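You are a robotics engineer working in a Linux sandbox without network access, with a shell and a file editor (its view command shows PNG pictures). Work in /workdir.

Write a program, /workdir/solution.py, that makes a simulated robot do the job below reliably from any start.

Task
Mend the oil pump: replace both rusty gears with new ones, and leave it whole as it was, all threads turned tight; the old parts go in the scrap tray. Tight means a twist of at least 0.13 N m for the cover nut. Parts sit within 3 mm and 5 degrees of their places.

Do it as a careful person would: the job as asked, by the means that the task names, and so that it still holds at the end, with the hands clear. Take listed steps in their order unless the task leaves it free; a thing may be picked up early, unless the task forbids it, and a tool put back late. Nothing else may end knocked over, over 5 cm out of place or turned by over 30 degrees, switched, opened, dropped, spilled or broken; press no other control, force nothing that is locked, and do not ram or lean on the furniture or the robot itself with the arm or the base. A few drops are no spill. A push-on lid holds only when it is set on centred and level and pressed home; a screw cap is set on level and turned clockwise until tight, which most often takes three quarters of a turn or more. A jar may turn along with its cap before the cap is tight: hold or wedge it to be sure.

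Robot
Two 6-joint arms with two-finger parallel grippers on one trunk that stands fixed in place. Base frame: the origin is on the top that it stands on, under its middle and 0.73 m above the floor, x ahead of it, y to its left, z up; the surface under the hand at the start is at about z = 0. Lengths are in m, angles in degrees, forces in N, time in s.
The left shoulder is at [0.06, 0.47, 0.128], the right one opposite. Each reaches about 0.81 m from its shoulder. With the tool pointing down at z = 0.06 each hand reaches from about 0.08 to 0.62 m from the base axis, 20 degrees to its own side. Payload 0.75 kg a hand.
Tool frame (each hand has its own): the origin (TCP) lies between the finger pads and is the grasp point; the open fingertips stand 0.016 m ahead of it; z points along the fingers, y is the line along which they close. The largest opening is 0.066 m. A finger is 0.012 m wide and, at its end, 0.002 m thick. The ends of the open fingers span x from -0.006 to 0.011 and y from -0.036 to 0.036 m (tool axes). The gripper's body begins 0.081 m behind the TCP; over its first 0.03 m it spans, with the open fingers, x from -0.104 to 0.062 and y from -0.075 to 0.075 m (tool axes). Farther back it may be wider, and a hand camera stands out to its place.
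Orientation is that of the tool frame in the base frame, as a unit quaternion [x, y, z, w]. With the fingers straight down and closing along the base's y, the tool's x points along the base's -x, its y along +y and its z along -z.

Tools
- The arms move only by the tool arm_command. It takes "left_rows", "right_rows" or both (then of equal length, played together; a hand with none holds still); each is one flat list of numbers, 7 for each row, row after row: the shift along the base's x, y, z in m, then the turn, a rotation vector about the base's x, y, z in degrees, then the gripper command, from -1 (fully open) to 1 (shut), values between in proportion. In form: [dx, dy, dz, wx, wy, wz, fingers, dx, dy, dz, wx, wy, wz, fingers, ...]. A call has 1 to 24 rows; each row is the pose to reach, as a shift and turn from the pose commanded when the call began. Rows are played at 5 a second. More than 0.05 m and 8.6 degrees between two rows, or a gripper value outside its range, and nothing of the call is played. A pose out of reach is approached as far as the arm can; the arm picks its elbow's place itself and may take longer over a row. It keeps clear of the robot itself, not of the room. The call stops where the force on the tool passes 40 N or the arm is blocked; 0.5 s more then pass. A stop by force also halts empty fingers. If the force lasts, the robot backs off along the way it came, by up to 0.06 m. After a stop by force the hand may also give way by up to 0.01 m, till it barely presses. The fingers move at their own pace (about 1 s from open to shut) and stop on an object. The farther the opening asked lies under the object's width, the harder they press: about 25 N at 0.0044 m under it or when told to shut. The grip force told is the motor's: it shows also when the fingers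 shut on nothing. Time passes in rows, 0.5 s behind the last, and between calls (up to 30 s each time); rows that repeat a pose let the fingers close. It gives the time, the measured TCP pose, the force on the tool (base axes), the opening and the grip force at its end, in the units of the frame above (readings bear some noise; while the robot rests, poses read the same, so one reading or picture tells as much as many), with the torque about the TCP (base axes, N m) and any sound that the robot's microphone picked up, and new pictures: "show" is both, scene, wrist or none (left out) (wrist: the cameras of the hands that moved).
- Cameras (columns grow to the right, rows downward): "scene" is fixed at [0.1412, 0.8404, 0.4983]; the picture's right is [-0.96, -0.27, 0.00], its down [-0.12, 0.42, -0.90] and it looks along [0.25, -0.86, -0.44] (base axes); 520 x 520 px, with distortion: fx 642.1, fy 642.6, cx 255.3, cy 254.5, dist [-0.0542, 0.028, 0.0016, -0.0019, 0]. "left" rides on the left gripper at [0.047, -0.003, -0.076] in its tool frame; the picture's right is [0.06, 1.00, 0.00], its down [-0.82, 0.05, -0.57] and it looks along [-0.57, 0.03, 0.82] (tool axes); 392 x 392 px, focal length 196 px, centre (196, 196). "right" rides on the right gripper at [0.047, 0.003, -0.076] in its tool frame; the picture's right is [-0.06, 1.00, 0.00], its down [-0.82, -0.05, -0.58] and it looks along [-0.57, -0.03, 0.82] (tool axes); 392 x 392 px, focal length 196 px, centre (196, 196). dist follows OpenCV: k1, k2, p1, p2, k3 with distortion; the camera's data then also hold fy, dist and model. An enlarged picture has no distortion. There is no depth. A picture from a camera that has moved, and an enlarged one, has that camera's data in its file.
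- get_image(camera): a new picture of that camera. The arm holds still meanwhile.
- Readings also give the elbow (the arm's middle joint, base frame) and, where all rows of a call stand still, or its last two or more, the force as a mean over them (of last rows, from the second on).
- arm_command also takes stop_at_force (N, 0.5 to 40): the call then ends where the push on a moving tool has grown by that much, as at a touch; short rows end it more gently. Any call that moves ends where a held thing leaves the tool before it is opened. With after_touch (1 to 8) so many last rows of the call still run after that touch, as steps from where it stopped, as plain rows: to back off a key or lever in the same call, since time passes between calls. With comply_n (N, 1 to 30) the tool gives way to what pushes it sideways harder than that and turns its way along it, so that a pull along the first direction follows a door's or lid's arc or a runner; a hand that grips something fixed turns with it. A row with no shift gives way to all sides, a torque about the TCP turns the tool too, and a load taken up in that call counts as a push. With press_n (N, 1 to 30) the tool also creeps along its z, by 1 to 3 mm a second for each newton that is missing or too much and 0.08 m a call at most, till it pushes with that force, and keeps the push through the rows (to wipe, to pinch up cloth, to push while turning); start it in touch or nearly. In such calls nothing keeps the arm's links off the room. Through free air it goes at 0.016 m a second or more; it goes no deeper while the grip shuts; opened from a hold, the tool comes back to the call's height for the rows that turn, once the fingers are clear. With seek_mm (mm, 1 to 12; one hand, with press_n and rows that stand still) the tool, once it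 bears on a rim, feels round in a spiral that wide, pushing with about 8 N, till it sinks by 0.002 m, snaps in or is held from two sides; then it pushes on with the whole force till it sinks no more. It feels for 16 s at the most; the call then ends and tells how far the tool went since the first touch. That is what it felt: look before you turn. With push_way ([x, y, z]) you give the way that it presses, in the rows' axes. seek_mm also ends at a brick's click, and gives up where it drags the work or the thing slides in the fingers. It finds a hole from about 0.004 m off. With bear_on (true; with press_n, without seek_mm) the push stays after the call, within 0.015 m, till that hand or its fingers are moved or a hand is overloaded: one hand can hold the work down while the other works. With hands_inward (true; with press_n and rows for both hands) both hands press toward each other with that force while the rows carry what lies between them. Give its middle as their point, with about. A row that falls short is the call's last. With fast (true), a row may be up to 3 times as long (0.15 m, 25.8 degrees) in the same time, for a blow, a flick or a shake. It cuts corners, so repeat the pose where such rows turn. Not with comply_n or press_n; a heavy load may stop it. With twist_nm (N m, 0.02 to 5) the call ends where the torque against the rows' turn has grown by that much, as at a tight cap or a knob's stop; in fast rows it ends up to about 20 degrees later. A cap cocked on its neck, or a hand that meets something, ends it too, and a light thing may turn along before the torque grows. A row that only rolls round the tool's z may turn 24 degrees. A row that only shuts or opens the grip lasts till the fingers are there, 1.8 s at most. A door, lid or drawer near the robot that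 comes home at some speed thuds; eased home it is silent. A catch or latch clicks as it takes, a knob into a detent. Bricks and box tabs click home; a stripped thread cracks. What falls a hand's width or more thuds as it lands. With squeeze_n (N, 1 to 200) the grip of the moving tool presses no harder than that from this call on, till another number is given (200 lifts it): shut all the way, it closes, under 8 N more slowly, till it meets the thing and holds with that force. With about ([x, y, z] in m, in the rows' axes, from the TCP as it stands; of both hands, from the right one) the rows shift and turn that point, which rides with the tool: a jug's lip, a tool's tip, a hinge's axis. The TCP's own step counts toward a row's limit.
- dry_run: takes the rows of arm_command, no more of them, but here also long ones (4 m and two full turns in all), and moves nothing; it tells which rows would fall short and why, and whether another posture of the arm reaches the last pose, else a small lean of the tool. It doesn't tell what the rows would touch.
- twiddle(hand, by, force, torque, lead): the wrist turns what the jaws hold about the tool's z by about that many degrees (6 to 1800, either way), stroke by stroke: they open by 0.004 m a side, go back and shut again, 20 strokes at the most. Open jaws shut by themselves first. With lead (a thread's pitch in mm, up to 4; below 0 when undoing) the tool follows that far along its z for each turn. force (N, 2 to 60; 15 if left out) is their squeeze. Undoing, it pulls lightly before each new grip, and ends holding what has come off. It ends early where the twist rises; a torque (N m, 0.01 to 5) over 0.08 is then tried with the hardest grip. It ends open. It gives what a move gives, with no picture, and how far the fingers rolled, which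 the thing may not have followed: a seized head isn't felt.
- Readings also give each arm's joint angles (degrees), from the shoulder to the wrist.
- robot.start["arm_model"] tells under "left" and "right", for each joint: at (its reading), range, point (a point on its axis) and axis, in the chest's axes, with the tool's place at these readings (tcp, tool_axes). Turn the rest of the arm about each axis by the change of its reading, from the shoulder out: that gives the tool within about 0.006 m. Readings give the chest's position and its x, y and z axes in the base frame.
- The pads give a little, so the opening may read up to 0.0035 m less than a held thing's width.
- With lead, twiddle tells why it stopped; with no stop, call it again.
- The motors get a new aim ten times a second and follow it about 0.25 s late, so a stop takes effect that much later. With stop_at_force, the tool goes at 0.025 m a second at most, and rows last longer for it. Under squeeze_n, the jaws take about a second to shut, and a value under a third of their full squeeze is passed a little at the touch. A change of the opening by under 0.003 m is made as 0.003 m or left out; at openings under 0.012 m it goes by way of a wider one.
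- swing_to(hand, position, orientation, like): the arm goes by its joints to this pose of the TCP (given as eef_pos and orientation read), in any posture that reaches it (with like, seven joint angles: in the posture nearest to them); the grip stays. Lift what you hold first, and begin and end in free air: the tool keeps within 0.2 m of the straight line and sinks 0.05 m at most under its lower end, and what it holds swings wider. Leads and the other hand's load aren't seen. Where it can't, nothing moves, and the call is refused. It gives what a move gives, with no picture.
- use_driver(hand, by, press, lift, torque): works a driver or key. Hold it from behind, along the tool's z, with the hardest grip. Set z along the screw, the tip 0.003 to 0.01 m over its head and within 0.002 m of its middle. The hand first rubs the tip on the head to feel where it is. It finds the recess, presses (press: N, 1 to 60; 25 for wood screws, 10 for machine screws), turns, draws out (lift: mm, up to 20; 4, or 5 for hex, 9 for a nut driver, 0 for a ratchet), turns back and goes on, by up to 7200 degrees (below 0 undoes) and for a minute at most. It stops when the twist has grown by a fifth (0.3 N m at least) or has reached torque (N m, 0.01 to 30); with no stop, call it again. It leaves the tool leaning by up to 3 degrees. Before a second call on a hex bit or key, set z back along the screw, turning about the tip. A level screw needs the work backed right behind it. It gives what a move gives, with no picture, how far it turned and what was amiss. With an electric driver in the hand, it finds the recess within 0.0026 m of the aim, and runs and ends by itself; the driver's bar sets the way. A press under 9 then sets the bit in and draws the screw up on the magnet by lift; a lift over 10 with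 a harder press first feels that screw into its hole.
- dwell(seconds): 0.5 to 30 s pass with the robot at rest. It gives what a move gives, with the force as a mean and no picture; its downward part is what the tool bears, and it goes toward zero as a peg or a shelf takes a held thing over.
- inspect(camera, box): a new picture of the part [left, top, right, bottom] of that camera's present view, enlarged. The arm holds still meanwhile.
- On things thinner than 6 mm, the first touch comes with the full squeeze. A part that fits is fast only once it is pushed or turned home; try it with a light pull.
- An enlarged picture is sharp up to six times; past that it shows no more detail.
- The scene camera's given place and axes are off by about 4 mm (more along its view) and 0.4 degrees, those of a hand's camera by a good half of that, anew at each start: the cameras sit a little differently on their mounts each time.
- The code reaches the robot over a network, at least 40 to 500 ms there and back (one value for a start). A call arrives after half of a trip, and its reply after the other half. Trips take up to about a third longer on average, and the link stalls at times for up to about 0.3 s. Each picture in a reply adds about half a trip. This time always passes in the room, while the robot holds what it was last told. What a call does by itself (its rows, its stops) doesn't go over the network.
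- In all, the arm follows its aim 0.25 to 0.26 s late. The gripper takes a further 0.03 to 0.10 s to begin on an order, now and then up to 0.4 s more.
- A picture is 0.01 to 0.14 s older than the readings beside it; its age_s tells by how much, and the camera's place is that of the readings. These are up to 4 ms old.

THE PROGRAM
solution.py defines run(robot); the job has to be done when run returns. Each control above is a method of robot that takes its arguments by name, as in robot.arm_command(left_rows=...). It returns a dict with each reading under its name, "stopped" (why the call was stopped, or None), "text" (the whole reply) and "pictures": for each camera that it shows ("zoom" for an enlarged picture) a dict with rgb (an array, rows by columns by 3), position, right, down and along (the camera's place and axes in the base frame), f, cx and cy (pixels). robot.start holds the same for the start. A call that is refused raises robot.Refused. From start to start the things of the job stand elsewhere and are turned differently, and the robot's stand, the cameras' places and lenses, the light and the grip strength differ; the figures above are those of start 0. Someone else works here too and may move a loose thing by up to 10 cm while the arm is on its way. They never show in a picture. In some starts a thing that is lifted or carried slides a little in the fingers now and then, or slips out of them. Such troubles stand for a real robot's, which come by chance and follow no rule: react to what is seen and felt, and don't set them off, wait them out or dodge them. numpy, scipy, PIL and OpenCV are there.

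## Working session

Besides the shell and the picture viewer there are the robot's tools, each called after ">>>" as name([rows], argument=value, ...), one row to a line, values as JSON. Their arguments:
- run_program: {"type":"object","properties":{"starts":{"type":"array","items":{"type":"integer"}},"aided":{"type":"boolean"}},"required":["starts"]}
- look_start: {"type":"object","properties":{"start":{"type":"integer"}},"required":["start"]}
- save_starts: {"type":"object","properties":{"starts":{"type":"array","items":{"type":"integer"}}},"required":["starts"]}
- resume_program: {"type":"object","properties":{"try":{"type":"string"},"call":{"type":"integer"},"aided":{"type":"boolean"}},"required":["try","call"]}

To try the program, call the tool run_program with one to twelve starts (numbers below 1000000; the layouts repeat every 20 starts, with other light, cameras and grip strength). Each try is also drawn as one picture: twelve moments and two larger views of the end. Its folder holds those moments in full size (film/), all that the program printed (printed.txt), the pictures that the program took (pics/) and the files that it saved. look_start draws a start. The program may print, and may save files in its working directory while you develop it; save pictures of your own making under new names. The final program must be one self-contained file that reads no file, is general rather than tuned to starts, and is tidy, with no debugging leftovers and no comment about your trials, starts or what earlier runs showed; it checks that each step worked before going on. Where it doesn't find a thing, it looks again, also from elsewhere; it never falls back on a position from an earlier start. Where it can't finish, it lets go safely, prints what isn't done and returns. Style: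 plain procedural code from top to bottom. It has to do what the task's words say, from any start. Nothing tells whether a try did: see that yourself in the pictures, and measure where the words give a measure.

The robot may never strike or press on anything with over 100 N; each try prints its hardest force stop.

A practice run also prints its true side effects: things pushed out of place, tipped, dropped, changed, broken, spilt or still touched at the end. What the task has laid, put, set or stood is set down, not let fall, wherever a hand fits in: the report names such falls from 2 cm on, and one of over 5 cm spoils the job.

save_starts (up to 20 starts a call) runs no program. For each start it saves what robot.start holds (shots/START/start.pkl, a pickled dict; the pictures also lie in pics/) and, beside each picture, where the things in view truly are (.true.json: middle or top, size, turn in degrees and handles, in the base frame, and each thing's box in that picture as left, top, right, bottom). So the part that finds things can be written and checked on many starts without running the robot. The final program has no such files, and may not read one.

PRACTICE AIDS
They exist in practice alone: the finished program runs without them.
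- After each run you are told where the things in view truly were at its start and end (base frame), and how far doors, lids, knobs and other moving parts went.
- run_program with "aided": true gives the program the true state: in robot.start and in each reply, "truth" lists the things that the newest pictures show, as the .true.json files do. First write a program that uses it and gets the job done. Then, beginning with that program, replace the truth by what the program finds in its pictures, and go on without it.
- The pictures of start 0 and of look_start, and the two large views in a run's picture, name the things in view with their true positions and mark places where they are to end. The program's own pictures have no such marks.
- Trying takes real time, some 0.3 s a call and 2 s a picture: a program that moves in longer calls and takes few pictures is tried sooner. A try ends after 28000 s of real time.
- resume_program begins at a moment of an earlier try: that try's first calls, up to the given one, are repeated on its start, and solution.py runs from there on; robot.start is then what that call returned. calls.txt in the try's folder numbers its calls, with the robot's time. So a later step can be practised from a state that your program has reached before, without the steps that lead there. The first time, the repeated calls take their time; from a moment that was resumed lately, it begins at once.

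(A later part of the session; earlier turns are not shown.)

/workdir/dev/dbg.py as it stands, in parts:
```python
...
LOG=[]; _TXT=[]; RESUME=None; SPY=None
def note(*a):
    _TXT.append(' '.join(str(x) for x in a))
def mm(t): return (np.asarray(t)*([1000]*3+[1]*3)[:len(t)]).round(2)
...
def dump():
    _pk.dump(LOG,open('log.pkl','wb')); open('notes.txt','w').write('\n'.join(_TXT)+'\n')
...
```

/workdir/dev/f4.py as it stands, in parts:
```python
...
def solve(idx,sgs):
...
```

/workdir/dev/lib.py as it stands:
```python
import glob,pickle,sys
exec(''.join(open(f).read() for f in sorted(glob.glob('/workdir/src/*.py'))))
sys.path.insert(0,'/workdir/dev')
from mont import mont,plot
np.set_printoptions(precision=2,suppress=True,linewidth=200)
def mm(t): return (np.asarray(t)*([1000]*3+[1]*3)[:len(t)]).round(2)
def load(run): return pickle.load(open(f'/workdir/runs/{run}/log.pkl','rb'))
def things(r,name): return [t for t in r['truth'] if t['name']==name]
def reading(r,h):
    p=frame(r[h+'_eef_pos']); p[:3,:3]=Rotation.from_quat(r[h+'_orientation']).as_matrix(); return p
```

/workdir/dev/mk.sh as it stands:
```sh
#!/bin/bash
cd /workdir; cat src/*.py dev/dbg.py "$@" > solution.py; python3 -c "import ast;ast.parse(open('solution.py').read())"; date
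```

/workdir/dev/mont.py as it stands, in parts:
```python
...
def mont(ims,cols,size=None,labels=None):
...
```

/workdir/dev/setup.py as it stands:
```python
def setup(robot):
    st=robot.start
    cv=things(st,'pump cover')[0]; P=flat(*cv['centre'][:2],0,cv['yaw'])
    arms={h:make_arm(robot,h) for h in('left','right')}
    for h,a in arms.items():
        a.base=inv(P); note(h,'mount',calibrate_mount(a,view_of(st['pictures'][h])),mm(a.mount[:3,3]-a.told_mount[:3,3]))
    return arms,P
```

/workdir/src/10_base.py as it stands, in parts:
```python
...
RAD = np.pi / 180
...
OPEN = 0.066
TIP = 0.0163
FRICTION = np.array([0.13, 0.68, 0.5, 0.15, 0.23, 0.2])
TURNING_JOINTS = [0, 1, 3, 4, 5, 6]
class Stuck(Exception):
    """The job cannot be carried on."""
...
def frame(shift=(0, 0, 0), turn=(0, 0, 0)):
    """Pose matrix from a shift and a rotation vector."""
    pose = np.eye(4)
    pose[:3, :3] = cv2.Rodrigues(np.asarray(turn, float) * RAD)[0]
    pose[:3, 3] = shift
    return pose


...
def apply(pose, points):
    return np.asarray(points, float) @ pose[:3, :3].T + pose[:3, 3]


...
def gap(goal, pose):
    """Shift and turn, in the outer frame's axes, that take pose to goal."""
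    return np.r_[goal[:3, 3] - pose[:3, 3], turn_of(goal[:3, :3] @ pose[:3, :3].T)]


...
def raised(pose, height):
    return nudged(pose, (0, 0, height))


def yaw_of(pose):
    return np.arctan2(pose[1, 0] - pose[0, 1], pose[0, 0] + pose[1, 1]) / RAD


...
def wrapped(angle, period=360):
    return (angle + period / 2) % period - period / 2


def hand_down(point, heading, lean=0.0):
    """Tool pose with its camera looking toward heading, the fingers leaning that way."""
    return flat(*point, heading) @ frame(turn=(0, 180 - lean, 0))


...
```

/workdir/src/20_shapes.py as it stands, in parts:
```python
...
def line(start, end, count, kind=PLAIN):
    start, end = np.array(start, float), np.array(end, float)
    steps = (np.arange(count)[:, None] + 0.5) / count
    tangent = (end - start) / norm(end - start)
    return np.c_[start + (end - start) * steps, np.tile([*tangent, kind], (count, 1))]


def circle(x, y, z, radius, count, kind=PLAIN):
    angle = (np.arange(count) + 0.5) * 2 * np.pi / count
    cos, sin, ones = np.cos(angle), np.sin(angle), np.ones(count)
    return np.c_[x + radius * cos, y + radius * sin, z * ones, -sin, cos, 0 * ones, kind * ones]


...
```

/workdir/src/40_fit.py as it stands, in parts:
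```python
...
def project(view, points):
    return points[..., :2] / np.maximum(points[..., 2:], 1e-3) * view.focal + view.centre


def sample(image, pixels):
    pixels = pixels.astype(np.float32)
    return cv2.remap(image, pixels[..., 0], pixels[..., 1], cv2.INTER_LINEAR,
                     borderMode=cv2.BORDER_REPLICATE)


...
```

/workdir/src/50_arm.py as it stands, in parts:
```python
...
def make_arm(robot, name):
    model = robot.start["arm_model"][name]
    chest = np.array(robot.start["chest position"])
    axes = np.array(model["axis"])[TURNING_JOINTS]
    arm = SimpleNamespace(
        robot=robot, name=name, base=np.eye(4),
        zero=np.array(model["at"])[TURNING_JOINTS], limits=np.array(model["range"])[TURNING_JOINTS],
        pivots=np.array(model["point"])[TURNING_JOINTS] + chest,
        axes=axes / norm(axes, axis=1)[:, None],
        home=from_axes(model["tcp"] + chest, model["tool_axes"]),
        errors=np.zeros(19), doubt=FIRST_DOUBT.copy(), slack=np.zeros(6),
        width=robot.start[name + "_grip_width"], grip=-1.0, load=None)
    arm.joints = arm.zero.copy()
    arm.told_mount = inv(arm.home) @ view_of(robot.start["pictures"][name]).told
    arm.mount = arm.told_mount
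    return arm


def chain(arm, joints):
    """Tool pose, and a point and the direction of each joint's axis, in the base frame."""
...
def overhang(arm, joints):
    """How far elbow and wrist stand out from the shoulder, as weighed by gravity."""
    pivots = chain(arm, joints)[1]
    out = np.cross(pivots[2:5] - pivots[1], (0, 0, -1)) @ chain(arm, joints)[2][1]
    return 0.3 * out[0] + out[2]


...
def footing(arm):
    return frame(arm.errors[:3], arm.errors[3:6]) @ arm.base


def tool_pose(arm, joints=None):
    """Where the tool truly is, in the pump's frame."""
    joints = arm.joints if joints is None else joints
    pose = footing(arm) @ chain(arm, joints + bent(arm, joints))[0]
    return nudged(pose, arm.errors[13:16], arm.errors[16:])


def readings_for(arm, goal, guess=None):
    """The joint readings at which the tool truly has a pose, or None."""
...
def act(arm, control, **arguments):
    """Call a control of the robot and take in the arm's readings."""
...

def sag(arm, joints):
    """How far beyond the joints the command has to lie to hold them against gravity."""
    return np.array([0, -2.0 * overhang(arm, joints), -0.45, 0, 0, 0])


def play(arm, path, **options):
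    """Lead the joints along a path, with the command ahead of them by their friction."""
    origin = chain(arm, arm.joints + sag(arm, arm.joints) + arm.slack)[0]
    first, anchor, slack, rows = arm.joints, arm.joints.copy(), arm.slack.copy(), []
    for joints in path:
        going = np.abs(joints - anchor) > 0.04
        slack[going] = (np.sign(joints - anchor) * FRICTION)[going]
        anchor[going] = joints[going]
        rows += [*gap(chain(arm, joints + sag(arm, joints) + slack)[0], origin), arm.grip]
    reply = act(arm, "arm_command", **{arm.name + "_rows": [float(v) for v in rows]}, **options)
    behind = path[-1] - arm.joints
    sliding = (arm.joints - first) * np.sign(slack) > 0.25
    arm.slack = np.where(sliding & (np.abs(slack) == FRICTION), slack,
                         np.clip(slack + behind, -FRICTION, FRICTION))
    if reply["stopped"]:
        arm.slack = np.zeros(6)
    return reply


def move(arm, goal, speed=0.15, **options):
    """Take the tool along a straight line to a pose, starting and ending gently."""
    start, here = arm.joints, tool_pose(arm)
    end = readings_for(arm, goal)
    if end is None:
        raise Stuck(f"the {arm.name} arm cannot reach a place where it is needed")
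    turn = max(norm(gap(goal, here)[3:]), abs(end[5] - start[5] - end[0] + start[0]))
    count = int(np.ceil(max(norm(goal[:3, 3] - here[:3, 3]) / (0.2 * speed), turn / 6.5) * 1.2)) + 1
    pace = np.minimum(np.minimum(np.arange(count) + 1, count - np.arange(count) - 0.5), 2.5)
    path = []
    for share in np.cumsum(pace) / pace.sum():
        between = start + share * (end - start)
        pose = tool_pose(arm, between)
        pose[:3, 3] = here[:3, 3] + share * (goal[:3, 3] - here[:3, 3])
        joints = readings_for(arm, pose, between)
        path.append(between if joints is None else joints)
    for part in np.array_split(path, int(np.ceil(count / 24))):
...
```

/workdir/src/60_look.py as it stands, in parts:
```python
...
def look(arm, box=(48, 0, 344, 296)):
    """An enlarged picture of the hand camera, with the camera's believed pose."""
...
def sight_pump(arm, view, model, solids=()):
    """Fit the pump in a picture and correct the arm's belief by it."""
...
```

```bash
cd /workdir && python3 - <<'E'
s=open('src/50_arm.py').read()
i=s.index('def sag(')
s=s[:i]+'''def sag(arm, joints):
    """How far beyond the joints the command has to lie to hold them against gravity."""
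    return np.array([0, -2.0 * overhang(arm, joints), -0.45, 0, 0, 0]) + arm.drag[:, 0]


def aim(arm, joints, way=0):
    """The commanded pose that brings the joints to their angles when they come that way."""
    return chain(arm, joints + sag(arm, joints) + way * arm.drag[:, 1])[0]


def play(arm, poses, **options):
    """Send commanded poses (base frame) as rows and keep track of the last one."""
    rows = [float(v) for pose in poses for v in (*gap(pose, arm.command), arm.grip)]
    reply = act(arm, "arm_command", **{arm.name + "_rows": rows}, **options)
    arm.command = chain(arm, arm.joints)[0] if reply["stopped"] else poses[-1]
    return reply


def learn_drag(arm, goal, way):
    """Update the sag and friction of the joints that slid toward goal."""
    for joint in np.flatnonzero(way):
        slope = np.array([1, way[joint]])
        doubt = arm.drag_doubt[joint] + np.diag([0.03, 0.01]) ** 2 * FRICTION[joint]
        gain = doubt @ slope / (slope @ doubt @ slope + 0.2 ** 2)
        arm.drag[joint] += gain * np.clip(goal[joint] - arm.joints[joint], -0.8, 0.8)
        arm.drag_doubt[joint] = doubt - np.outer(gain, slope @ doubt)


def follow(arm, path, free=True, **options):
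    """Lead the joints along a path, the command ahead by their friction, then let them rest."""
    anchor, way, run, poses = arm.joints.copy(), np.zeros(6), np.zeros(6), []
    for joints in path:
        step = np.where(np.abs(joints - anchor) > 0.05, joints - anchor, 0)
        run = np.where(step * way < 0, 0, run) + np.abs(step)
        way = np.where(step == 0, way, np.sign(step))
        anchor += step
        poses.append(aim(arm, joints, way))
    poses += [poses[-1]] * HOLD + [aim(arm, path[-1])]
    for first in range(0, len(poses), 24):
        reply = play(arm, poses[first:first + 24], **options)
        if reply["stopped"]:
            return reply
    if free:
        learn_drag(arm, path[-1], way * (run > 1))
    return reply

HOLD=1

def move(arm, goal, speed=0.15, **options):
    """Take the tool along a straight line to a pose, starting and ending gently."""
    start, here = arm.joints, tool_pose(arm)
    end = readings_for(arm, goal)
    if end is None:
        raise Stuck(f"the {arm.name} arm cannot reach a place where it is needed")
    turn = max(norm(gap(goal, here)[3:]), abs(end[5] - start[5] - end[0] + start[0]))
    count = int(np.ceil(max(norm(goal[:3, 3] - here[:3, 3]) / (0.2 * speed), turn / 6.5) * 1.2)) + 1
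    pace = np.minimum(np.minimum(np.arange(count) + 1, count - np.arange(count) - 0.5), 2.5)
    path = []
    for share in np.cumsum(pace) / pace.sum():
        between = start + share * (end - start)
        pose = tool_pose(arm, between)
        pose[:3, 3] = here[:3, 3] + share * (goal[:3, 3] - here[:3, 3])
        joints = readings_for(arm, pose, between)
        path.append(between if joints is None else joints)
    return follow(arm, path, **options)


def set_fingers(arm, width, **options):
    arm.grip = float(np.clip(1 - 2 * width / OPEN, -1, 1))
    return play(arm, [arm.command], **options)


def roll(arm, angle, step=23.0, **options):
    """Turn the hand about its own axis, anticlockwise as seen from above."""
    count = int(np.ceil(abs(angle) / step))
    return play(arm, [arm.command @ frame(turn=(0, 0, -angle * (k + 1) / count)) for k in range(count)],
                **options)
'''
s=s.replace("slack=np.zeros(6),\n","\n        drag=np.c_[np.zeros(6), FRICTION], drag_doubt=[np.diag([0.5, 0.2]) ** 2 * f for f in FRICTION],\n")
s=s.replace("    arm.mount = arm.told_mount\n","    arm.mount = arm.told_mount\n    arm.command = aim(arm, arm.joints)\n")
open('src/50_arm.py','w').write(s)
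E
cat > dev/e7.py <<'E'
def trim(arm,goal,mode):
    miss=gap(goal,tool_pose(arm)); q=arm.joints
    J=np.array([gap(tool_pose(arm,q+np.eye(6)[j]*.1),tool_pose(arm))*10 for j in range(6)]).T
    use={0:[0,4],1:[3,4],2:[0,1,2,3,4,5]}[mode]
    d=np.zeros(6)
    if mode==2: d=np.linalg.solve(J,miss)
    else:
        if abs(miss[2])>.0015: use=use+[1]
        n=len(use); d[use]=np.linalg.solve(J[:n][:,use],miss[:n])
    follow(arm,[q+d],free=False); return d
def experiment(robot):
    global HOLD
    arms,P=setup(robot); L,R=arms['left'],arms['right']; rec=[]; rng=np.random.default_rng(1)
    move(L,hand_down((-.35,0,.22),45))
    a=R
    for k in range(24):
        HOLD=1+k%2
        G=hand_down((rng.uniform(-.02,.2),rng.uniform(-.05,.05),rng.uniform(.13,.17)),rng.uniform(120,200))
        def lg(tag,q0): rec.append((k,tag,mm(gap(G,tool_pose(a))),readings_for(a,G),q0,a.joints,a.drag.copy()))
        q=a.joints; move(a,G); lg('big',q)
        for i in range(3):
            q=a.joints; d=trim(a,G,(k//2)%3); lg('trim',q); rec[-1]+=(d,)
        G=raised(tool_pose(a),-.012); q=a.joints; move(a,G,speed=.04); lg('down',q)
        if k%4==0: q=a.joints; G=tool_pose(a); play(a,[a.command]*3); lg('hold',q)
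    _pk.dump(rec,open('rec.pkl','wb'))
E
dev/mk.sh dev/setup.py dev/e7.py
```

```text
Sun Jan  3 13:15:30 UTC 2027
```

>>> run_program(starts=[3,8], aided=true)

```text
start 3: the program ran to its end; ended at 223 s after 127 calls; force stops 0; side effects: none; picture: runs/011_start3/film.png
truly, at the start (base frame, m): bright gear middle [0.226, -0.163, 0.027], turned -169.0 degrees; bright gear middle [0.173, -0.262, 0.027], turned -69.0 degrees; pump cover middle [0.274, -0.036, 0.059], turned -98.0 degrees; cover nut middle [0.281, 0.013, 0.072], turned -98.0 degrees; cover nut middle [0.267, -0.084, 0.072], turned -98.0 degrees; rusty gear middle [0.276, -0.02, 0.039], turned -98.0 degrees; rusty gear middle [0.272, -0.051, 0.039], turned -80.0 degrees; w scrap top [0.331, 0.229, 0.004], turned -98.0 degrees; scrap tray middle [0.331, 0.229, 0.018], turned -98.0 degrees; leaflet middle [0.511, -0.043, 0.133], turned -89.0 degrees; gear board middle [0.259, -0.286, 0.01], turned -98.0 degrees
truly, at the end (base frame, m): bright gear middle [0.226, -0.163, 0.027], turned -169.0 degrees; bright gear middle [0.173, -0.262, 0.027], turned -69.0 degrees; pump cover middle [0.274, -0.036, 0.059], turned -98.0 degrees; cover nut middle [0.281, 0.013, 0.072], turned -98.0 degrees; cover nut middle [0.267, -0.084, 0.072], turned -98.0 degrees; rusty gear middle [0.276, -0.02, 0.039], turned -98.0 degrees; rusty gear middle [0.272, -0.051, 0.039], turned -80.0 degrees; w scrap top [0.331, 0.229, 0.004], turned -98.0 degrees; gear board middle [0.259, -0.286, 0.01], turned -98.0 degrees; scrap tray middle [0.331, 0.229, 0.018], turned -98.0 degrees; leaflet middle [0.511, -0.043, 0.133], turned -89.0 degrees

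start 8: the program ran to its end; ended at 218 s after 128 calls; force stops 0; side effects: none; picture: runs/011_start8/film.png
truly, at the start (base frame, m): bright gear middle [0.23, -0.162, 0.027], turned 143.0 degrees; bright gear middle [0.034, -0.145, 0.027], turned 112.0 degrees; pump cover middle [0.162, -0.04, 0.059], turned -79.0 degrees; cover nut middle [0.153, 0.008, 0.072], turned -79.0 degrees; cover nut middle [0.172, -0.088, 0.072], turned -79.0 degrees; rusty gear middle [0.159, -0.025, 0.039], turned -79.0 degrees; w scrap top [0.129, 0.229, 0.004], turned -79.0 degrees; leaflet middle [0.413, -0.042, 0.133], turned -92.0 degrees; gear board middle [0.231, -0.281, 0.01], turned -79.0 degrees; scrap tray middle [0.129, 0.229, 0.018], turned -79.0 degrees
truly, at the end (base frame, m): bright gear middle [0.23, -0.162, 0.027], turned 143.0 degrees; bright gear middle [0.034, -0.145, 0.027], turned 112.0 degrees; pump cover middle [0.162, -0.04, 0.059], turned -79.0 degrees; cover nut middle [0.153, 0.008, 0.072], turned -79.0 degrees; cover nut middle [0.172, -0.088, 0.072], turned -79.0 degrees; rusty gear middle [0.159, -0.025, 0.039], turned -79.0 degrees; rusty gear middle [0.165, -0.055, 0.039], turned -61.0 degrees; w scrap top [0.129, 0.229, 0.004], turned -79.0 degrees; scrap tray middle [0.129, 0.229, 0.018], turned -79.0 degrees; gear board middle [0.231, -0.281, 0.01], turned -79.0 degrees; leaflet middle [0.413, -0.042, 0.133], turned -92.0 degrees
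```

```bash
cd /workdir; cat > dev/k8.py <<'E'
from lib import *
R=[pickle.load(open(f,'rb')) for f in sorted(glob.glob(f'/workdir/runs/{sys.argv[1]}*/rec.pkl'))]
for rec in R: print(rec[-1][6].T)
rec=sum(R,[])
rms=lambda x:np.sqrt(np.mean(np.square(x),0))
for hold in(0,1):
  for tag in('big','down','hold'):
    r=[x for x in rec if x[1]==tag and x[0]%2==hold and x[0]>2]
    if r: print(tag,'hold',hold+1,len(r),'miss',rms([x[2] for x in r]),'joints',rms([x[3]-x[5] for x in r]),'short',np.mean([(x[3]-x[5])*np.sign(x[3]-x[4]) for x in r],0))
for mode in range(3):
  for hold in(0,1):
    r=[x for x in rec if x[1]=='trim' and (x[0]//2)%3==mode and x[0]%2==hold and x[0]>2]
    print('trim',mode,hold+1,len(r),rms([x[2] for x in r]),'jerr',rms([x[4]+x[7]-x[5] for x in r]),'short',np.mean([(x[4]+x[7]-x[5])*np.sign(x[7]) for x in r],0))
E
cd dev; python3 k8.py 011
```

```text
[[-0.08 -0.33  0.2  -0.03 -0.05 -0.11]
 [ 0.14  0.69  0.32  0.15  0.01  0.21]]
[[-0.06 -0.23  0.01  0.    0.1  -0.06]
 [ 0.13  0.62  0.35  0.15  0.12  0.17]]
big hold 1 20 miss [0.74 0.85 0.89 0.25 0.15 0.12] joints [0.14 0.15 0.17 0.22 0.21 0.2 ] short [-0.01  0.02 -0.    0.11 -0.05 -0.05]
down hold 1 20 miss [0.61 0.75 0.87 0.14 0.18 0.08] joints [0.06 0.21 0.16 0.16 0.15 0.08] short [-0.   -0.11  0.05 -0.09  0.02  0.02]
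hold hold 1 10 miss [0.16 0.09 0.03 0.05 0.06 0.  ] joints [0.02 0.03 0.05 0.04 0.09 0.03] short [0.01 0.01 0.01 0.02 0.03 0.01]
big hold 2 22 miss [0.8  0.73 1.26 0.18 0.2  0.14] joints [0.09 0.22 0.25 0.16 0.27 0.17] short [-0.   -0.02 -0.06  0.11 -0.08  0.04]
down hold 2 22 miss [0.87 0.6  0.94 0.17 0.15 0.09] joints [0.08 0.16 0.16 0.2  0.2  0.09] short [ 0.02  0.01 -0.06 -0.17 -0.02 -0.  ]
trim 0 1 18 [0.41 0.48 0.6  0.41 0.16 0.11] jerr [0.05 0.04 0.06 0.14 0.12 0.09] short [ 0.02 -0.    0.    0.    0.08  0.  ]
trim 0 2 18 [0.63 0.47 1.18 0.37 0.38 0.22] jerr [0.08 0.14 0.05 0.08 0.19 0.12] short [0.02 0.04 0.   0.   0.11 0.  ]
trim 1 1 18 [0.57 0.86 0.76 0.46 0.33 0.14] jerr [0.05 0.06 0.05 0.22 0.25 0.07] short [0.   0.01 0.   0.14 0.2  0.  ]
trim 1 2 24 [0.5  0.57 0.69 0.22 0.29 0.17] jerr [0.03 0.03 0.05 0.16 0.17 0.06] short [ 0.   -0.    0.    0.09  0.14  0.  ]
trim 2 1 24 [0.53 0.59 0.82 0.15 0.13 0.12] jerr [0.06 0.13 0.14 0.15 0.12 0.14] short [ 0.01  0.06  0.06  0.1   0.05 -0.02]
trim 2 2 24 [0.69 0.47 0.95 0.2  0.18 0.08] jerr [0.08 0.1  0.16 0.22 0.22 0.15] short [0.04 0.   0.09 0.17 0.17 0.08]
```

```bash
cd /workdir
python3 - <<'E'
s=open('src/50_arm.py').read()
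i=s.index('def sag(')
s=s[:i]+'''def aim(arm, joints, way=0):
    """The command that holds the joints against gravity, and against friction if they go that way."""
    sag = np.array([0, -2.0 * overhang(arm, joints), -0.45, 0, 0, 0]) + arm.droop
    return chain(arm, joints + sag + way * FRICTION)[0]


def play(arm, poses, **options):
    """Send commanded poses (base frame) as rows and keep track of the last one."""
    for first in range(0, len(poses), 24):
        part = poses[first:first + 24]
        rows = [float(v) for pose in part for v in (*gap(pose, arm.command), arm.grip)]
        reply = act(arm, "arm_command", **{arm.name + "_rows": rows}, **options)
        if reply["stopped"]:
            arm.command = chain(arm, arm.joints)[0]
            break
        arm.command = part[-1]
    return reply


def follow(arm, path, least=1.0, **options):
    """Lead the joints along a path and let them rest; learn from those that went at least so far."""
    anchor, way, run, poses = arm.joints.copy(), np.zeros(6), np.zeros(6), []
    for joints in path:
        step = np.where(np.abs(joints - anchor) > 0.04, joints - anchor, 0)
        run = np.where(step * way < 0, 0, run) + np.abs(step)
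        way = np.where(step == 0, way, np.sign(step))
        anchor += step
        poses.append(aim(arm, joints, way))
    reply = play(arm, poses + [poses[-1], aim(arm, path[-1])], **options)
    if not reply["stopped"]:
        arm.droop += 0.3 * np.clip(path[-1] - arm.joints, -0.8, 0.8) * (run > least)
    return reply


def move(arm, goal, speed=0.15, **options):
    """Take the tool along a straight line to a pose, starting and ending gently."""
    start, here = arm.joints, tool_pose(arm)
    end = readings_for(arm, goal)
    if end is None:
        raise Stuck(f"the {arm.name} arm cannot reach a place where it is needed")
    turn = max(norm(gap(goal, here)[3:]), abs(end[5] - start[5] - end[0] + start[0]))
    count = int(np.ceil(max(norm(goal[:3, 3] - here[:3, 3]) / (0.2 * speed), turn / 6.5) * 1.2)) + 1
    pace = np.minimum(np.minimum(np.arange(count) + 1, count - np.arange(count) - 0.5), 2.5)
    path = []
    for share in np.cumsum(pace) / pace.sum():
        between = start + share * (end - start)
        pose = tool_pose(arm, between)
        pose[:3, 3] = here[:3, 3] + share * (goal[:3, 3] - here[:3, 3])
        joints = readings_for(arm, pose, between)
        path.append(between if joints is None else joints)
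    return follow(arm, path, **options)


def settle(arm, goal, within=0.0006, height=0.0012, spot=(0, 0, 0), tries=8):
    """Bring a spot of the tool to where goal has it, by the joints that move most finely."""
    def miss_of(goal, pose):
        return np.r_[apply(goal, spot) - apply(pose, spot), gap(goal, pose)[3:]]

    for _ in range(tries):
        here = tool_pose(arm)
        miss = miss_of(goal, here)
        if norm(miss[:2]) > 0.003 or abs(miss[2]) > 0.005 or norm(miss[3:5]) > 1.3:
            move(arm, goal, speed=0.05, least=0.2)
            continue
        wrong = np.array([norm(miss[:2]) > within] * 2 + [abs(miss[2]) > height, abs(miss[5]) > 0.5])
        if not wrong.any():
            return True
        wrong[:2] = True
        joints, axes = np.array([0, 4, 1, 5])[wrong], np.array([0, 1, 2, 5])[wrong]
        slopes = np.array([miss_of(tool_pose(arm, arm.joints + 0.1 * np.eye(6)[joint]), here)[axes] * 10
                           for joint in joints]).T
        target = arm.joints.copy()
        target[joints] += np.clip(np.linalg.solve(slopes, miss[axes]), -1.5, 1.5)
        follow(arm, [target], least=0.04)
    return False


def open_to(arm, width):
    """Ask for an opening; the next rows carry it out."""
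    arm.grip = float(np.clip(1 - 2 * width / OPEN, -1, 1))


def set_fingers(arm, width, **options):
    open_to(arm, width)
    return play(arm, [arm.command], **options)


def rest(arm):
    """Stop pressing on whatever the hand touches."""
    return play(arm, [aim(arm, arm.joints)])


def roll(arm, angle, step=23.0, rise=0.0, **options):
    """Set the fingers, then turn the hand about its own axis, anticlockwise as seen from above."""
    count = int(np.ceil(abs(angle) / step))
    poses = [arm.command @ frame(turn=(0, 0, -angle * k / count)) for k in range(count + 1)]
    return play(arm, poses + [raised(poses[-1], rise)] * bool(rise), **options)
'''
import re
s=re.sub(r"\n        drag=.*\n"," droop=np.array([0, -0.28, 0.1, 0, 0, 0]),\n",s)
s=s.replace("droop=np.array([0, -0.28, 0.1, 0, 0, 0])","droop=np.zeros(6)").replace("-2.0 * overhang(arm, joints), -0.45,","-2.5 * overhang(arm, joints), -0.35,")
open('src/50_arm.py','w').write(s)
s=open('src/10_base.py').read()
s=s.replace("[0.13, 0.68, 0.5, 0.15, 0.23, 0.2]","[0.135, 0.66, 0.38, 0.18, 0.17, 0.19]")
open('src/10_base.py','w').write(s)
E
grep -n "droop" src/50_arm.py
cat > dev/e8.py <<'E'
def heading_for(arm,p):
    o=np.array(p[:2])-apply(footing(arm),arm.pivots[0])[:2]; return np.arctan2(o[1],o[0])/RAD
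def heading_of(pose): return np.arctan2(pose[1,1],pose[0,1])/RAD-90
def st(a,tag,r=None):
    r=r or LOG[-1][2]; h=a.name
    note('#',len(LOG)-1,tag,'t',SPY.t,mm(tool_pose(a)[:3,3]),'h',round(wrapped(heading_of(tool_pose(a))),1),'q6',round(a.joints[5],1),'w',a.width,r.get(h+'_contact_force'),r.get(h+'_moment'))
def tr(P,name):
    note('    ',name,[(mm(apply(inv(P),t['centre'])).tolist(),round(wrapped(t['yaw']-yaw_of(P))),t.get('tilt')) for t in things(LOG[-1][2],name)])
def experiment(robot):
    arms,P=setup(robot); L,R=arms['left'],arms['right']
    move(L,hand_down((-.35,0,.22),45))
    a=R; model=closed_edges
    def sp(name=None):
        v=look(a); T=tool_pose(a); f=sight_pump(a,v,model); note('#',len(LOG)-1,'pump',round(f,2),mm(gap(tool_pose(a),T)))
        if name: tr(P,name)
    move(a,hand_down((.12,-.02,.2),170)); sp()
    for x,park in((.049,(.10,.085)),(-.049,(.05,.095))):
        h=heading_for(a,(x,0))-140; h=round((h-30)/60)*60+30
        move(a,hand_down((x,0,.13),h)); sp(); open_to(a,.031)
        G=hand_down((x,0,.0865),h); move(a,G,speed=.06); settle(a,G,.001); st(a,'at')
        done=0
        while True:
            ang=min(a.joints[5]+150,2300-done) if done<2300 else 120
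            open_to(a,0); roll(a,ang,rise=ang/360*.0015); done+=ang; st(a,'roll')
            if done>=2200:
                z0=tool_pose(a)[2,3]; move(a,raised(tool_pose(a),.006),speed=.03,least=99); st(a,'pull')
                if tool_pose(a)[2,3]-z0>.0035: break
                rest(a)
            open_to(a,.031); roll(a,-300 if done<2000 else -180)
            G=hand_down((x,0,.0865+min(done,2160)/360*.0015),heading_of(tool_pose(a))); n=len(LOG); settle(a,G,.0015,.0018); st(a,'back %d'%(len(LOG)-n))
        h=heading_of(tool_pose(a))
        move(a,raised(tool_pose(a),.022),speed=.06); look(a,(140,110,260,230)); tr(P,'cover nut')
        h=heading_for(a,park)
        move(a,hand_down((*park,.11),h)); move(a,hand_down((*park,.03),h)); st(a,'above')
        move(a,hand_down((*park,.0175),h),speed=.03,least=99); st(a,'down'); rest(a); set_fingers(a,.031); st(a,'open')
        move(a,hand_down((*park,.06),h)); look(a,(130,70,250,190)); tr(P,'cover nut')
        move(a,hand_down((*park,.13),h))
    open_to(a,OPEN); move(a,hand_down((0,0,.11),180)); sp()
    G=hand_down((0.0027,0,.0715),180); move(a,G,speed=.06); settle(a,G,.001); st(a,'at'); sp()
    set_fingers(a,0); st(a,'shut')
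    for k in range(3): move(a,raised(G,.012*(k+1)),speed=.04); st(a,'lift')
    look(a); tr(P,'pump cover'); park=(.0,-.115)
    move(a,hand_down((*park,.11),180)); move(a,hand_down((*park,.035),180)); st(a,'above'); look(a); tr(P,'pump cover')
    move(a,hand_down((*park,.017),180),speed=.03,least=99); st(a,'down'); rest(a); set_fingers(a,OPEN)
    move(a,hand_down((*park,.07),180)); look(a); tr(P,'pump cover'); move(a,hand_down((*park,.13),180))
    model=pump_edges
    for p,h in(((0,0,.12),90),((.03,0,.11),180)):
        move(a,hand_down(p,h)); sp('rusty gear'); look(a,(110,40,280,210))
E
dev/mk.sh dev/setup.py dev/e8.py
```

```text
21:        errors=np.zeros(19), doubt=FIRST_DOUBT.copy(),  droop=np.zeros(6),
136:    sag = np.array([0, -2.5 * overhang(arm, joints), -0.35, 0, 0, 0]) + arm.droop
164:        arm.droop += 0.3 * np.clip(path[-1] - arm.joints, -0.8, 0.8) * (run > least)
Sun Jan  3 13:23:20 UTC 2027
```

>>> run_program(starts=[3], aided=true)

```text
start 3: the program ran to its end; ended at 250 s after 111 calls; force stops 0; side effects: none; picture: runs/012_start3/film.png
truly, at the start (base frame, m): bright gear middle [0.226, -0.163, 0.027], turned -169.0 degrees; bright gear middle [0.173, -0.262, 0.027], turned -69.0 degrees; pump cover middle [0.274, -0.036, 0.059], turned -98.0 degrees; cover nut middle [0.281, 0.013, 0.072], turned -98.0 degrees; cover nut middle [0.267, -0.084, 0.072], turned -98.0 degrees; rusty gear middle [0.276, -0.02, 0.039], turned -98.0 degrees; rusty gear middle [0.272, -0.051, 0.039], turned -80.0 degrees; w scrap top [0.331, 0.229, 0.004], turned -98.0 degrees; scrap tray middle [0.331, 0.229, 0.018], turned -98.0 degrees; leaflet middle [0.511, -0.043, 0.133], turned -89.0 degrees; gear board middle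 [0.259, -0.286, 0.01], turned -98.0 degrees
truly, at the end (base frame, m): bright gear middle [0.226, -0.163, 0.027], turned -169.0 degrees; bright gear middle [0.173, -0.262, 0.027], turned -69.0 degrees; pump cover middle [0.161, -0.017, 0.007], turned -98.0 degrees; cover nut middle [0.362, -0.099, 0.006], turned -159.0 degrees; cover nut middle [0.346, -0.145, 0.006], turned -161.0 degrees; rusty gear middle [0.276, -0.021, 0.039], turned -98.0 degrees; rusty gear middle [0.272, -0.051, 0.039], turned -80.0 degrees; w scrap top [0.331, 0.229, 0.004], turned -98.0 degrees; scrap tray middle [0.331, 0.229, 0.018], turned -98.0 degrees; leaflet middle [0.511, -0.043, 0.133], turned -89.0 degrees; gear board middle [0.259, -0.286, 0.01], turned -98.0 degrees
```

```bash
cd /workdir; d=$(ls -d runs/* | tail -1); echo $d; cut -c1-150 $d/notes.txt
```

```text
runs/012_start3
left mount 0.8230045854535769 [1.46 1.48 0.33]
right mount 0.8576011002103461 [-1.27 -1.09  0.89]
# 3 pump 0.81 [ 5.28  3.63  0.72 -0.33 -1.8   3.3 ]
# 6 pump 0.8 [ 0.19  3.63 -0.04  0.15  0.04  0.05]
# 7 at t 18.5 [49.64 -0.14 86.47] h 29.9 q6 133.4 w 0.031 [-0.9, -1.2, -0.7] [-0.01, 0.08, -0.03]
# 8 roll t 22.3 [49.23 -0.57 87.59] h -46.9 q6 -149.5 w 0.0161 [1.8, 3.0, 4.0] [-0.15, -0.1, 0.0]
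# 9 back 0 t 26.1 [47.85 -0.85 88.85] h 13.9 q6 149.3 w 0.031 [-0.6, 0.7, -0.6] [0.0, -0.02, 0.04]
# 10 roll t 30.2 [48.12  0.98 89.66] h -47.9 q6 -148.6 w 0.0161 [2.1, 1.3, 2.7] [-0.05, 0.12, -0.01]
# 14 back 3 t 37.9 [49.74 -0.61 90.32] h 12.9 q6 149.9 w 0.031 [-1.8, -2.5, -1.5] [0.1, -0.13, -0.01]
# 15 roll t 42.1 [49.16 -0.   91.29] h -47.5 q6 -149.7 w 0.0161 [-0.4, 0.8, 2.3] [0.02, -0.17, -0.03]
# 18 back 2 t 48.7 [48.43 -0.47 88.99] h 13.4 q6 149.9 w 0.031 [2.3, 3.0, 0.2] [-0.18, 0.13, 0.04]
# 19 roll t 52.8 [49.   -0.07 90.52] h -47.0 q6 -149.4 w 0.0161 [1.2, 1.6, 2.4] [0.06, -0.04, -0.02]
# 20 back 0 t 56.7 [48.1  -0.22 91.69] h 13.5 q6 149.9 w 0.031 [1.7, 3.4, -0.6] [0.01, 0.05, 0.02]
# 21 roll t 61.0 [48.17  0.79 92.79] h -47.4 q6 -149.3 w 0.0161 [1.8, 4.0, 3.7] [-0.21, -0.04, -0.01]
# 22 back 0 t 64.8 [49.02 -1.02 92.72] h 13.5 q6 149.8 w 0.031 [-0.6, -0.2, -0.8] [0.06, 0.04, -0.04]
# 23 roll t 69.1 [48.31  0.52 94.2 ] h -47.6 q6 -148.9 w 0.0161 [2.4, 3.4, 3.2] [-0.22, -0.11, 0.03]
# 24 back 0 t 73.0 [47.86 -0.66 94.9 ] h 13.1 q6 150.3 w 0.031 [0.5, 1.3, 0.4] [0.02, 0.06, -0.02]
# 25 roll t 77.1 [48.2  0.6 96.2] h -47.5 q6 -149.0 w 0.0161 [1.2, 1.4, 3.3] [-0.04, 0.1, -0.06]
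# 27 back 1 t 81.1 [49.63 -0.18 94.38] h 133.3 q6 30.5 w 0.031 [0.6, 0.4, -0.3] [-0.13, 0.13, -0.04]
# 28 roll t 84.5 [48.2   0.74 95.02] h -46.4 q6 -149.7 w 0.0161 [4.4, 6.8, 2.4] [-0.14, -0.01, 0.0]
# 29 pull t 86.2 [48.39  0.77 99.62] h -46.3 q6 -149.7 w 0.0161 [-0.5, 0.8, -2.9] [0.21, -0.06, -0.05]
     cover nut [([-49.5, 0.11, 72.0], 0, 0), ([49.5, -0.11, 106.0], 103, 1)]
# 34 above t 98.4 [99.11 85.24 30.97] h 147.0 q6 3.7 w 0.0161 [-0.4, -0.1, -0.8] [-0.04, 0.13, -0.04]
# 35 down t 100.3 [98.82 85.21 19.14] h 147.0 q6 3.9 w 0.0161 [0.2, 0.5, 4.1] [-0.11, 0.16, -0.03]
# 37 open t 102.2 [99.07 85.65 19.14] h 147.0 q6 4.0 w 0.031 [-2.6, -2.6, -1.9] [0.15, -0.06, -0.03]
     cover nut [([-49.5, 0.11, 72.0], 0, 0), ([97.92, 86.47, 6.0], -63, 0)]
# 43 pump 0.71 [-0.49  0.02  1.94  0.12  0.2  -0.07]
# 46 at t 117.8 [-49.63  -0.08  86.9 ] h 30.0 q6 136.8 w 0.031 [1.1, 3.2, 1.7] [-0.17, 0.02, 0.0]
# 47 roll t 121.7 [-49.58   0.56  87.83] h -43.4 q6 -149.5 w 0.0161 [1.4, 3.4, 4.8] [-0.28, -0.04, -0.03]
# 48 back 0 t 125.5 [-50.07  -0.22  88.16] h 17.5 q6 149.5 w 0.031 [1.9, 5.1, 1.0] [-0.23, 0.01, 0.04]
# 49 roll t 129.8 [-49.33   0.4   88.65] h -44.0 q6 -148.9 w 0.0161 [1.1, 4.0, 2.3] [-0.14, 0.06, 0.02]
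# 50 back 0 t 133.7 [-50.24  -0.24  89.58] h 16.8 q6 150.1 w 0.031 [2.0, 4.8, 0.5] [0.02, -0.06, 0.02]
# 51 roll t 137.9 [-49.3    0.31  90.69] h -44.1 q6 -148.8 w 0.0161 [1.7, 3.9, 3.8] [-0.13, 0.16, -0.04]
# 52 back 0 t 141.8 [-50.31  -0.46  91.45] h 16.8 q6 150.1 w 0.031 [0.0, -1.5, -0.8] [0.14, -0.03, -0.03]
# 53 roll t 146.1 [-49.9    1.03  92.54] h -43.9 q6 -149.1 w 0.0161 [-2.0, -4.8, -2.5] [0.14, -0.15, -0.02]
# 55 back 1 t 151.2 [-49.48   0.17  91.96] h 16.8 q6 150.1 w 0.031 [2.3, 2.2, 0.1] [-0.19, 0.03, 0.02]
# 56 roll t 155.2 [-49.03  -0.05  93.58] h -43.0 q6 -149.9 w 0.0161 [2.2, 5.0, 5.3] [-0.12, 0.0, 0.0]
# 58 back 1 t 160.3 [-48.31  -0.3   94.4 ] h 17.2 q6 149.4 w 0.031 [-0.1, -0.9, 0.3] [-0.08, -0.02, 0.0]
# 59 roll t 164.5 [-48.74  -0.03  95.59] h -43.4 q6 -149.7 w 0.0161 [0.9, 2.7, 6.4] [-0.04, -0.15, -0.06]
# 68 back 8 t 178.6 [-48.37  -0.5   93.87] h 17.5 q6 149.3 w 0.031 [-1.0, -3.7, -3.9] [0.17, -0.08, 0.02]
# 69 roll t 182.6 [-48.61  -0.22  95.44] h -43.8 q6 -149.3 w 0.0161 [-1.2, -2.9, 0.7] [0.14, -0.15, -0.06]
# 73 back 3 t 189.6 [-49.89   0.25  96.86] h 137.1 q6 30.1 w 0.031 [-0.9, -0.6, -1.4] [0.12, -0.17, 0.01]
# 74 roll t 192.6 [-49.3   -0.27  96.85] h -42.8 q6 -150.0 w 0.0161 [0.2, 1.8, 2.8] [0.1, -0.03, -0.02]
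# 75 pull t 194.3 [-49.92  -0.25 100.82] h -42.9 q6 -149.9 w 0.0161 [4.7, 10.6, 4.1] [-0.21, 0.14, -0.01]
     cover nut [([-51.48, -0.17, 106.0], 107, 1), ([97.92, 86.47, 6.0], -63, 0)]
# 80 above t 206.7 [48.44 95.75 31.87] h 149.3 q6 3.6 w 0.0161 [1.7, 0.8, -0.2] [0.06, 0.08, -0.04]
# 81 down t 208.6 [48.97 96.08 21.87] h 149.4 q6 3.5 w 0.0161 [-2.0, -4.0, 1.4] [0.21, -0.02, -0.03]
# 83 open t 210.6 [49.21 95.95 22.79] h 149.4 q6 3.7 w 0.031 [-3.5, -4.6, -1.9] [0.19, -0.1, -0.01]
     cover nut [([50.14, 95.91, 6.0], -61, 0), ([97.92, 86.47, 6.0], -63, 0)]
# 88 pump 0.77 [ 0.35 -0.43 -0.14 -0.04  0.2   0.09]
# 90 at t 220.8 [ 2.4   0.77 72.7 ] h 179.9 q6 -14.1 w 0.066 [2.9, 6.1, 1.3] [-0.15, 0.12, 0.02]
# 91 pump 0.65 [ 0.09  0.23  0.01  0.05  0.11 -0.07]
# 92 shut t 222.5 [ 2.15 -0.15 72.71] h 180.0 q6 -14.2 w 0.0539 [2.0, 5.2, 2.7] [-0.25, 0.28, 0.05]
# 93 lift t 224.2 [ 2.76 -0.25 78.95] h 179.8 q6 -14.0 w 0.0539 [0.0, 1.7, -6.6] [0.23, -0.03, -0.01]
# 94 lift t 226.0 [ 2.95 -0.31 89.99] h 179.9 q6 -14.3 w 0.0539 [4.1, 7.8, -2.6] [-0.12, 0.02, -0.02]
# 95 lift t 227.9 [  3.9   -0.07 103.48] h 179.8 q6 -14.2 w 0.0539 [-0.2, 2.2, -4.2] [0.12, -0.09, 0.0]
     pump cover [([0.99, 0.14, 90.0], 0, 1)]
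# 98 above t 232.2 [   0.42 -115.02   36.92] h -180.0 q6 -0.7 w 0.0539 [-1.6, -2.5, -2.8] [0.08, -0.07, 0.01]
     pump cover [([-1.96, -115.4, 23.0], 0, 0)]
# 100 down t 234.6 [  -0.88 -114.39   20.8 ] h -179.8 q6 -0.7 w 0.0539 [0.1, -2.1, 2.1] [-0.05, -0.17, 0.06]
     pump cover [([-3.09, -114.54, 7.0], 0, 0)]
# 107 pump 0.77 [-0.03  0.12 -0.23  0.04  0.14  0.01]
     rusty gear [([-15.13, -0.11, 39.0], 0, 0), ([15.13, 0.11, 39.0], 18, 0)]
# 110 pump 0.79 [ 0.01 -0.09 -0.07 -0.05 -0.04  0.05]
     rusty gear [([-15.13, -0.11, 39.0], 0, 0), ([15.13, 0.11, 39.0], 18, 0)]
```

```bash
cd /workdir/dev && python3 - <<'E'
from lib import *
L=load('012_start3')
idx=[i for i,l in enumerate(L) if l[0]=='inspect']; print(idx)
ims=[L[i][2]['pictures']['zoom']['rgb'][...,::-1] for i in (39,91,99,104,108,111)]
cv2.imwrite('../tmp/a.png',mont(ims,3,520))
E
```

```text
[3, 6, 31, 39, 43, 77, 85, 88, 91, 96, 99, 104, 107, 108, 110, 111]
```

View /workdir/tmp/a.png

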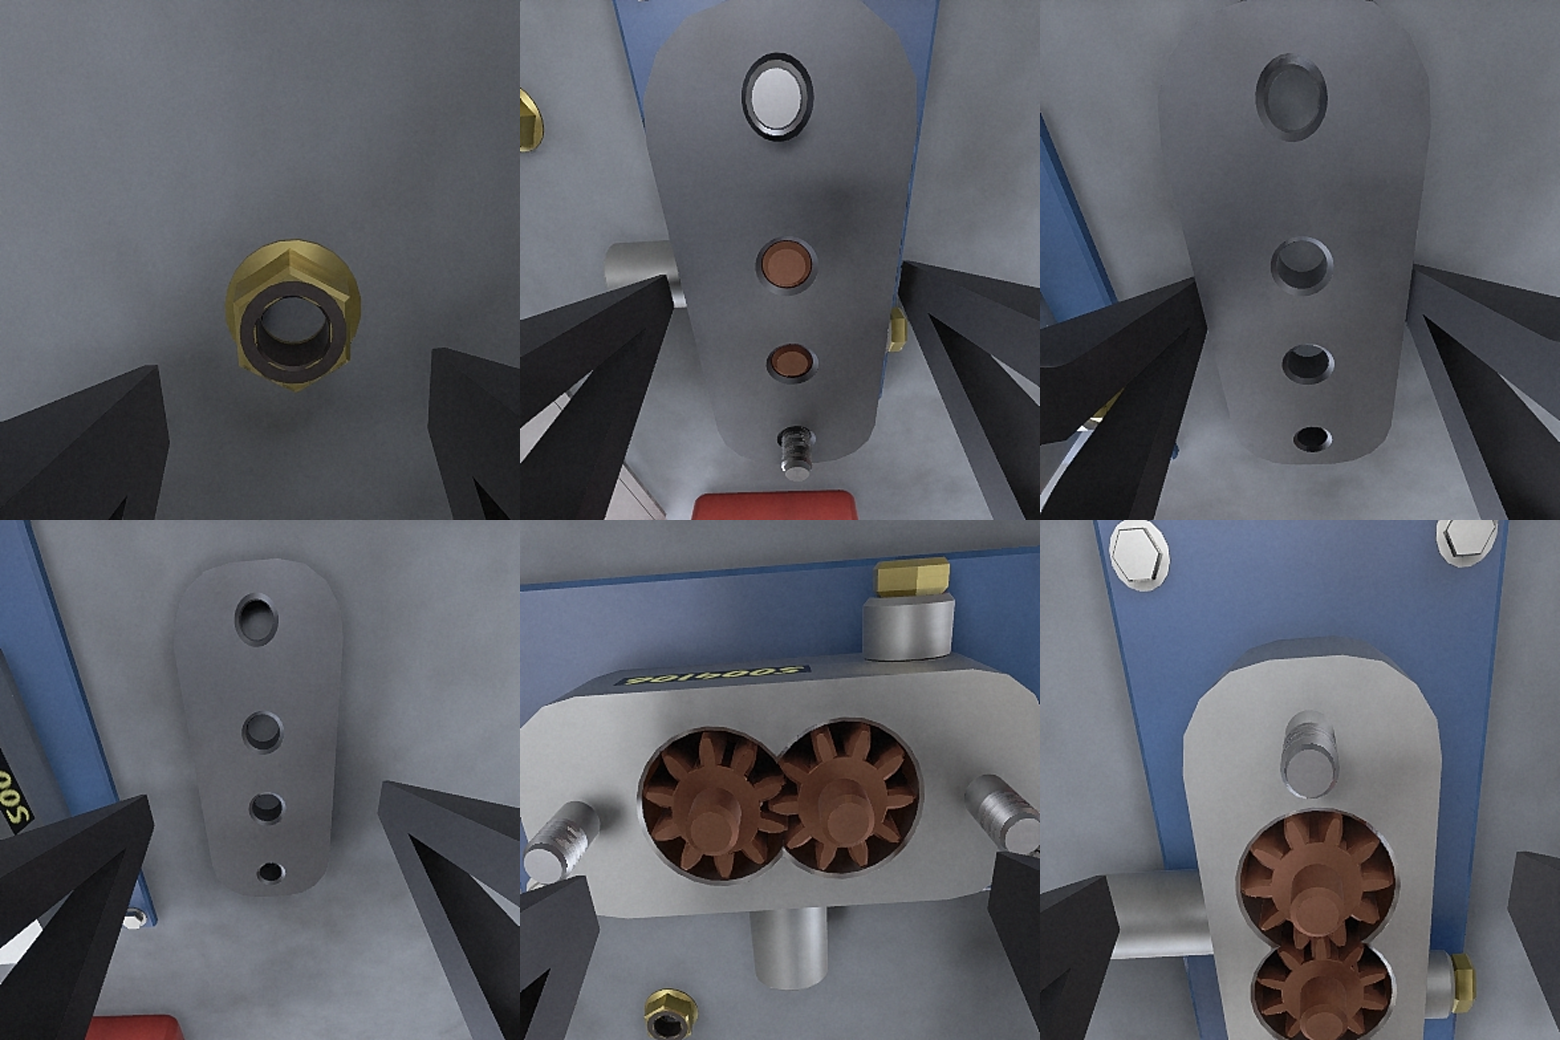

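```bash
cd /workdir
cat >> dev/lib.py <<'E'
def replay_views(run,expfile,n=None):
    """run the experiment offline on its log and collect the views"""
    g=dict(globals()); src=''.join(open(f).read() for f in sorted(glob.glob('/workdir/src/*.py')))+''.join(open('/workdir/dev/'+f).read() for f in ['dbg.py']+expfile)
    exec(src,g); g['RESUME']=(run,n or 10**6); views={}
    old=g['look']
    def look(arm,*a,**k):
        v=old(arm,*a,**k); v.arm=arm; v.mount=arm.mount; v.truth=g['LOG'][-1][2].get('truth'); views[len(g['LOG'])-1]=v; return v
    g['look']=look
    try: g['experiment'](g['Spy'](SimpleNamespace(start=None,Refused=KeyError)))
    except AttributeError as e: print('end',e)
    return views,g
def topdown(view,pose,z,half,res,cx=0,cy=0):
    n=int(2*half/res); xs=(np.arange(n)+.5)*res-half; X,Y=np.meshgrid(xs+cx,-xs+cy)
    return sample(view.image,project(view,apply(pose,np.dstack([X,Y,np.full_like(X,z)]))))
def draw(view,edges,pose,scale=2,col=(0,255,0),im=None):
    if im is None: im=cv2.resize(np.clip(view.image[...,::-1],0,255).astype(np.uint8),None,fx=scale,fy=scale,interpolation=cv2.INTER_CUBIC)
    for p in (project(view,apply(pose,edges[:,:3]))+.5)*scale-.5: cv2.circle(im,(int(round(p[0])),int(round(p[1]))),1,col,-1)
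    return im
E
cd dev; python3 - <<'E'
from lib import *
V,g=replay_views('012_start3',['setup.py','e8.py'])
for v in V.values(): v.arm=None
pickle.dump(V,open('../tmp/v012.pkl','wb'))
ims=[]
def grid(im,half,res):
    im=np.clip(im[...,::-1]*1.4,0,255).astype(np.uint8).copy(); n=len(im)
    for k in np.arange(-int(half*200),int(half*200)+1)*.005:
        p=int(n/2+k/res); cv2.line(im,(p,0),(p,12),(0,255,0)); cv2.line(im,(0,p),(12,p),(0,255,0))
        for k2 in np.arange(-int(half*200),int(half*200)+1)*.005: cv2.circle(im,(p,int(n/2+k2/res)),1,(0,255,0),-1)
    return im
for i,cx in((108,-.0153),(111,.0153)):
    v=V[i]; ims.append(grid(topdown(v,inv(v.pose),.052,.025,.00007,cx),.025,.00007))
cv2.imwrite('../tmp/a.png',np.hstack(ims))
L=load('006_start3'); a=mont([L[i][2]['pictures']['zoom']['rgb'][...,::-1] for i in(9,13)],2,714)
cv2.imwrite('../tmp/a.png',np.vstack([np.hstack(ims),a]))
E
```

```text
(no output)
```

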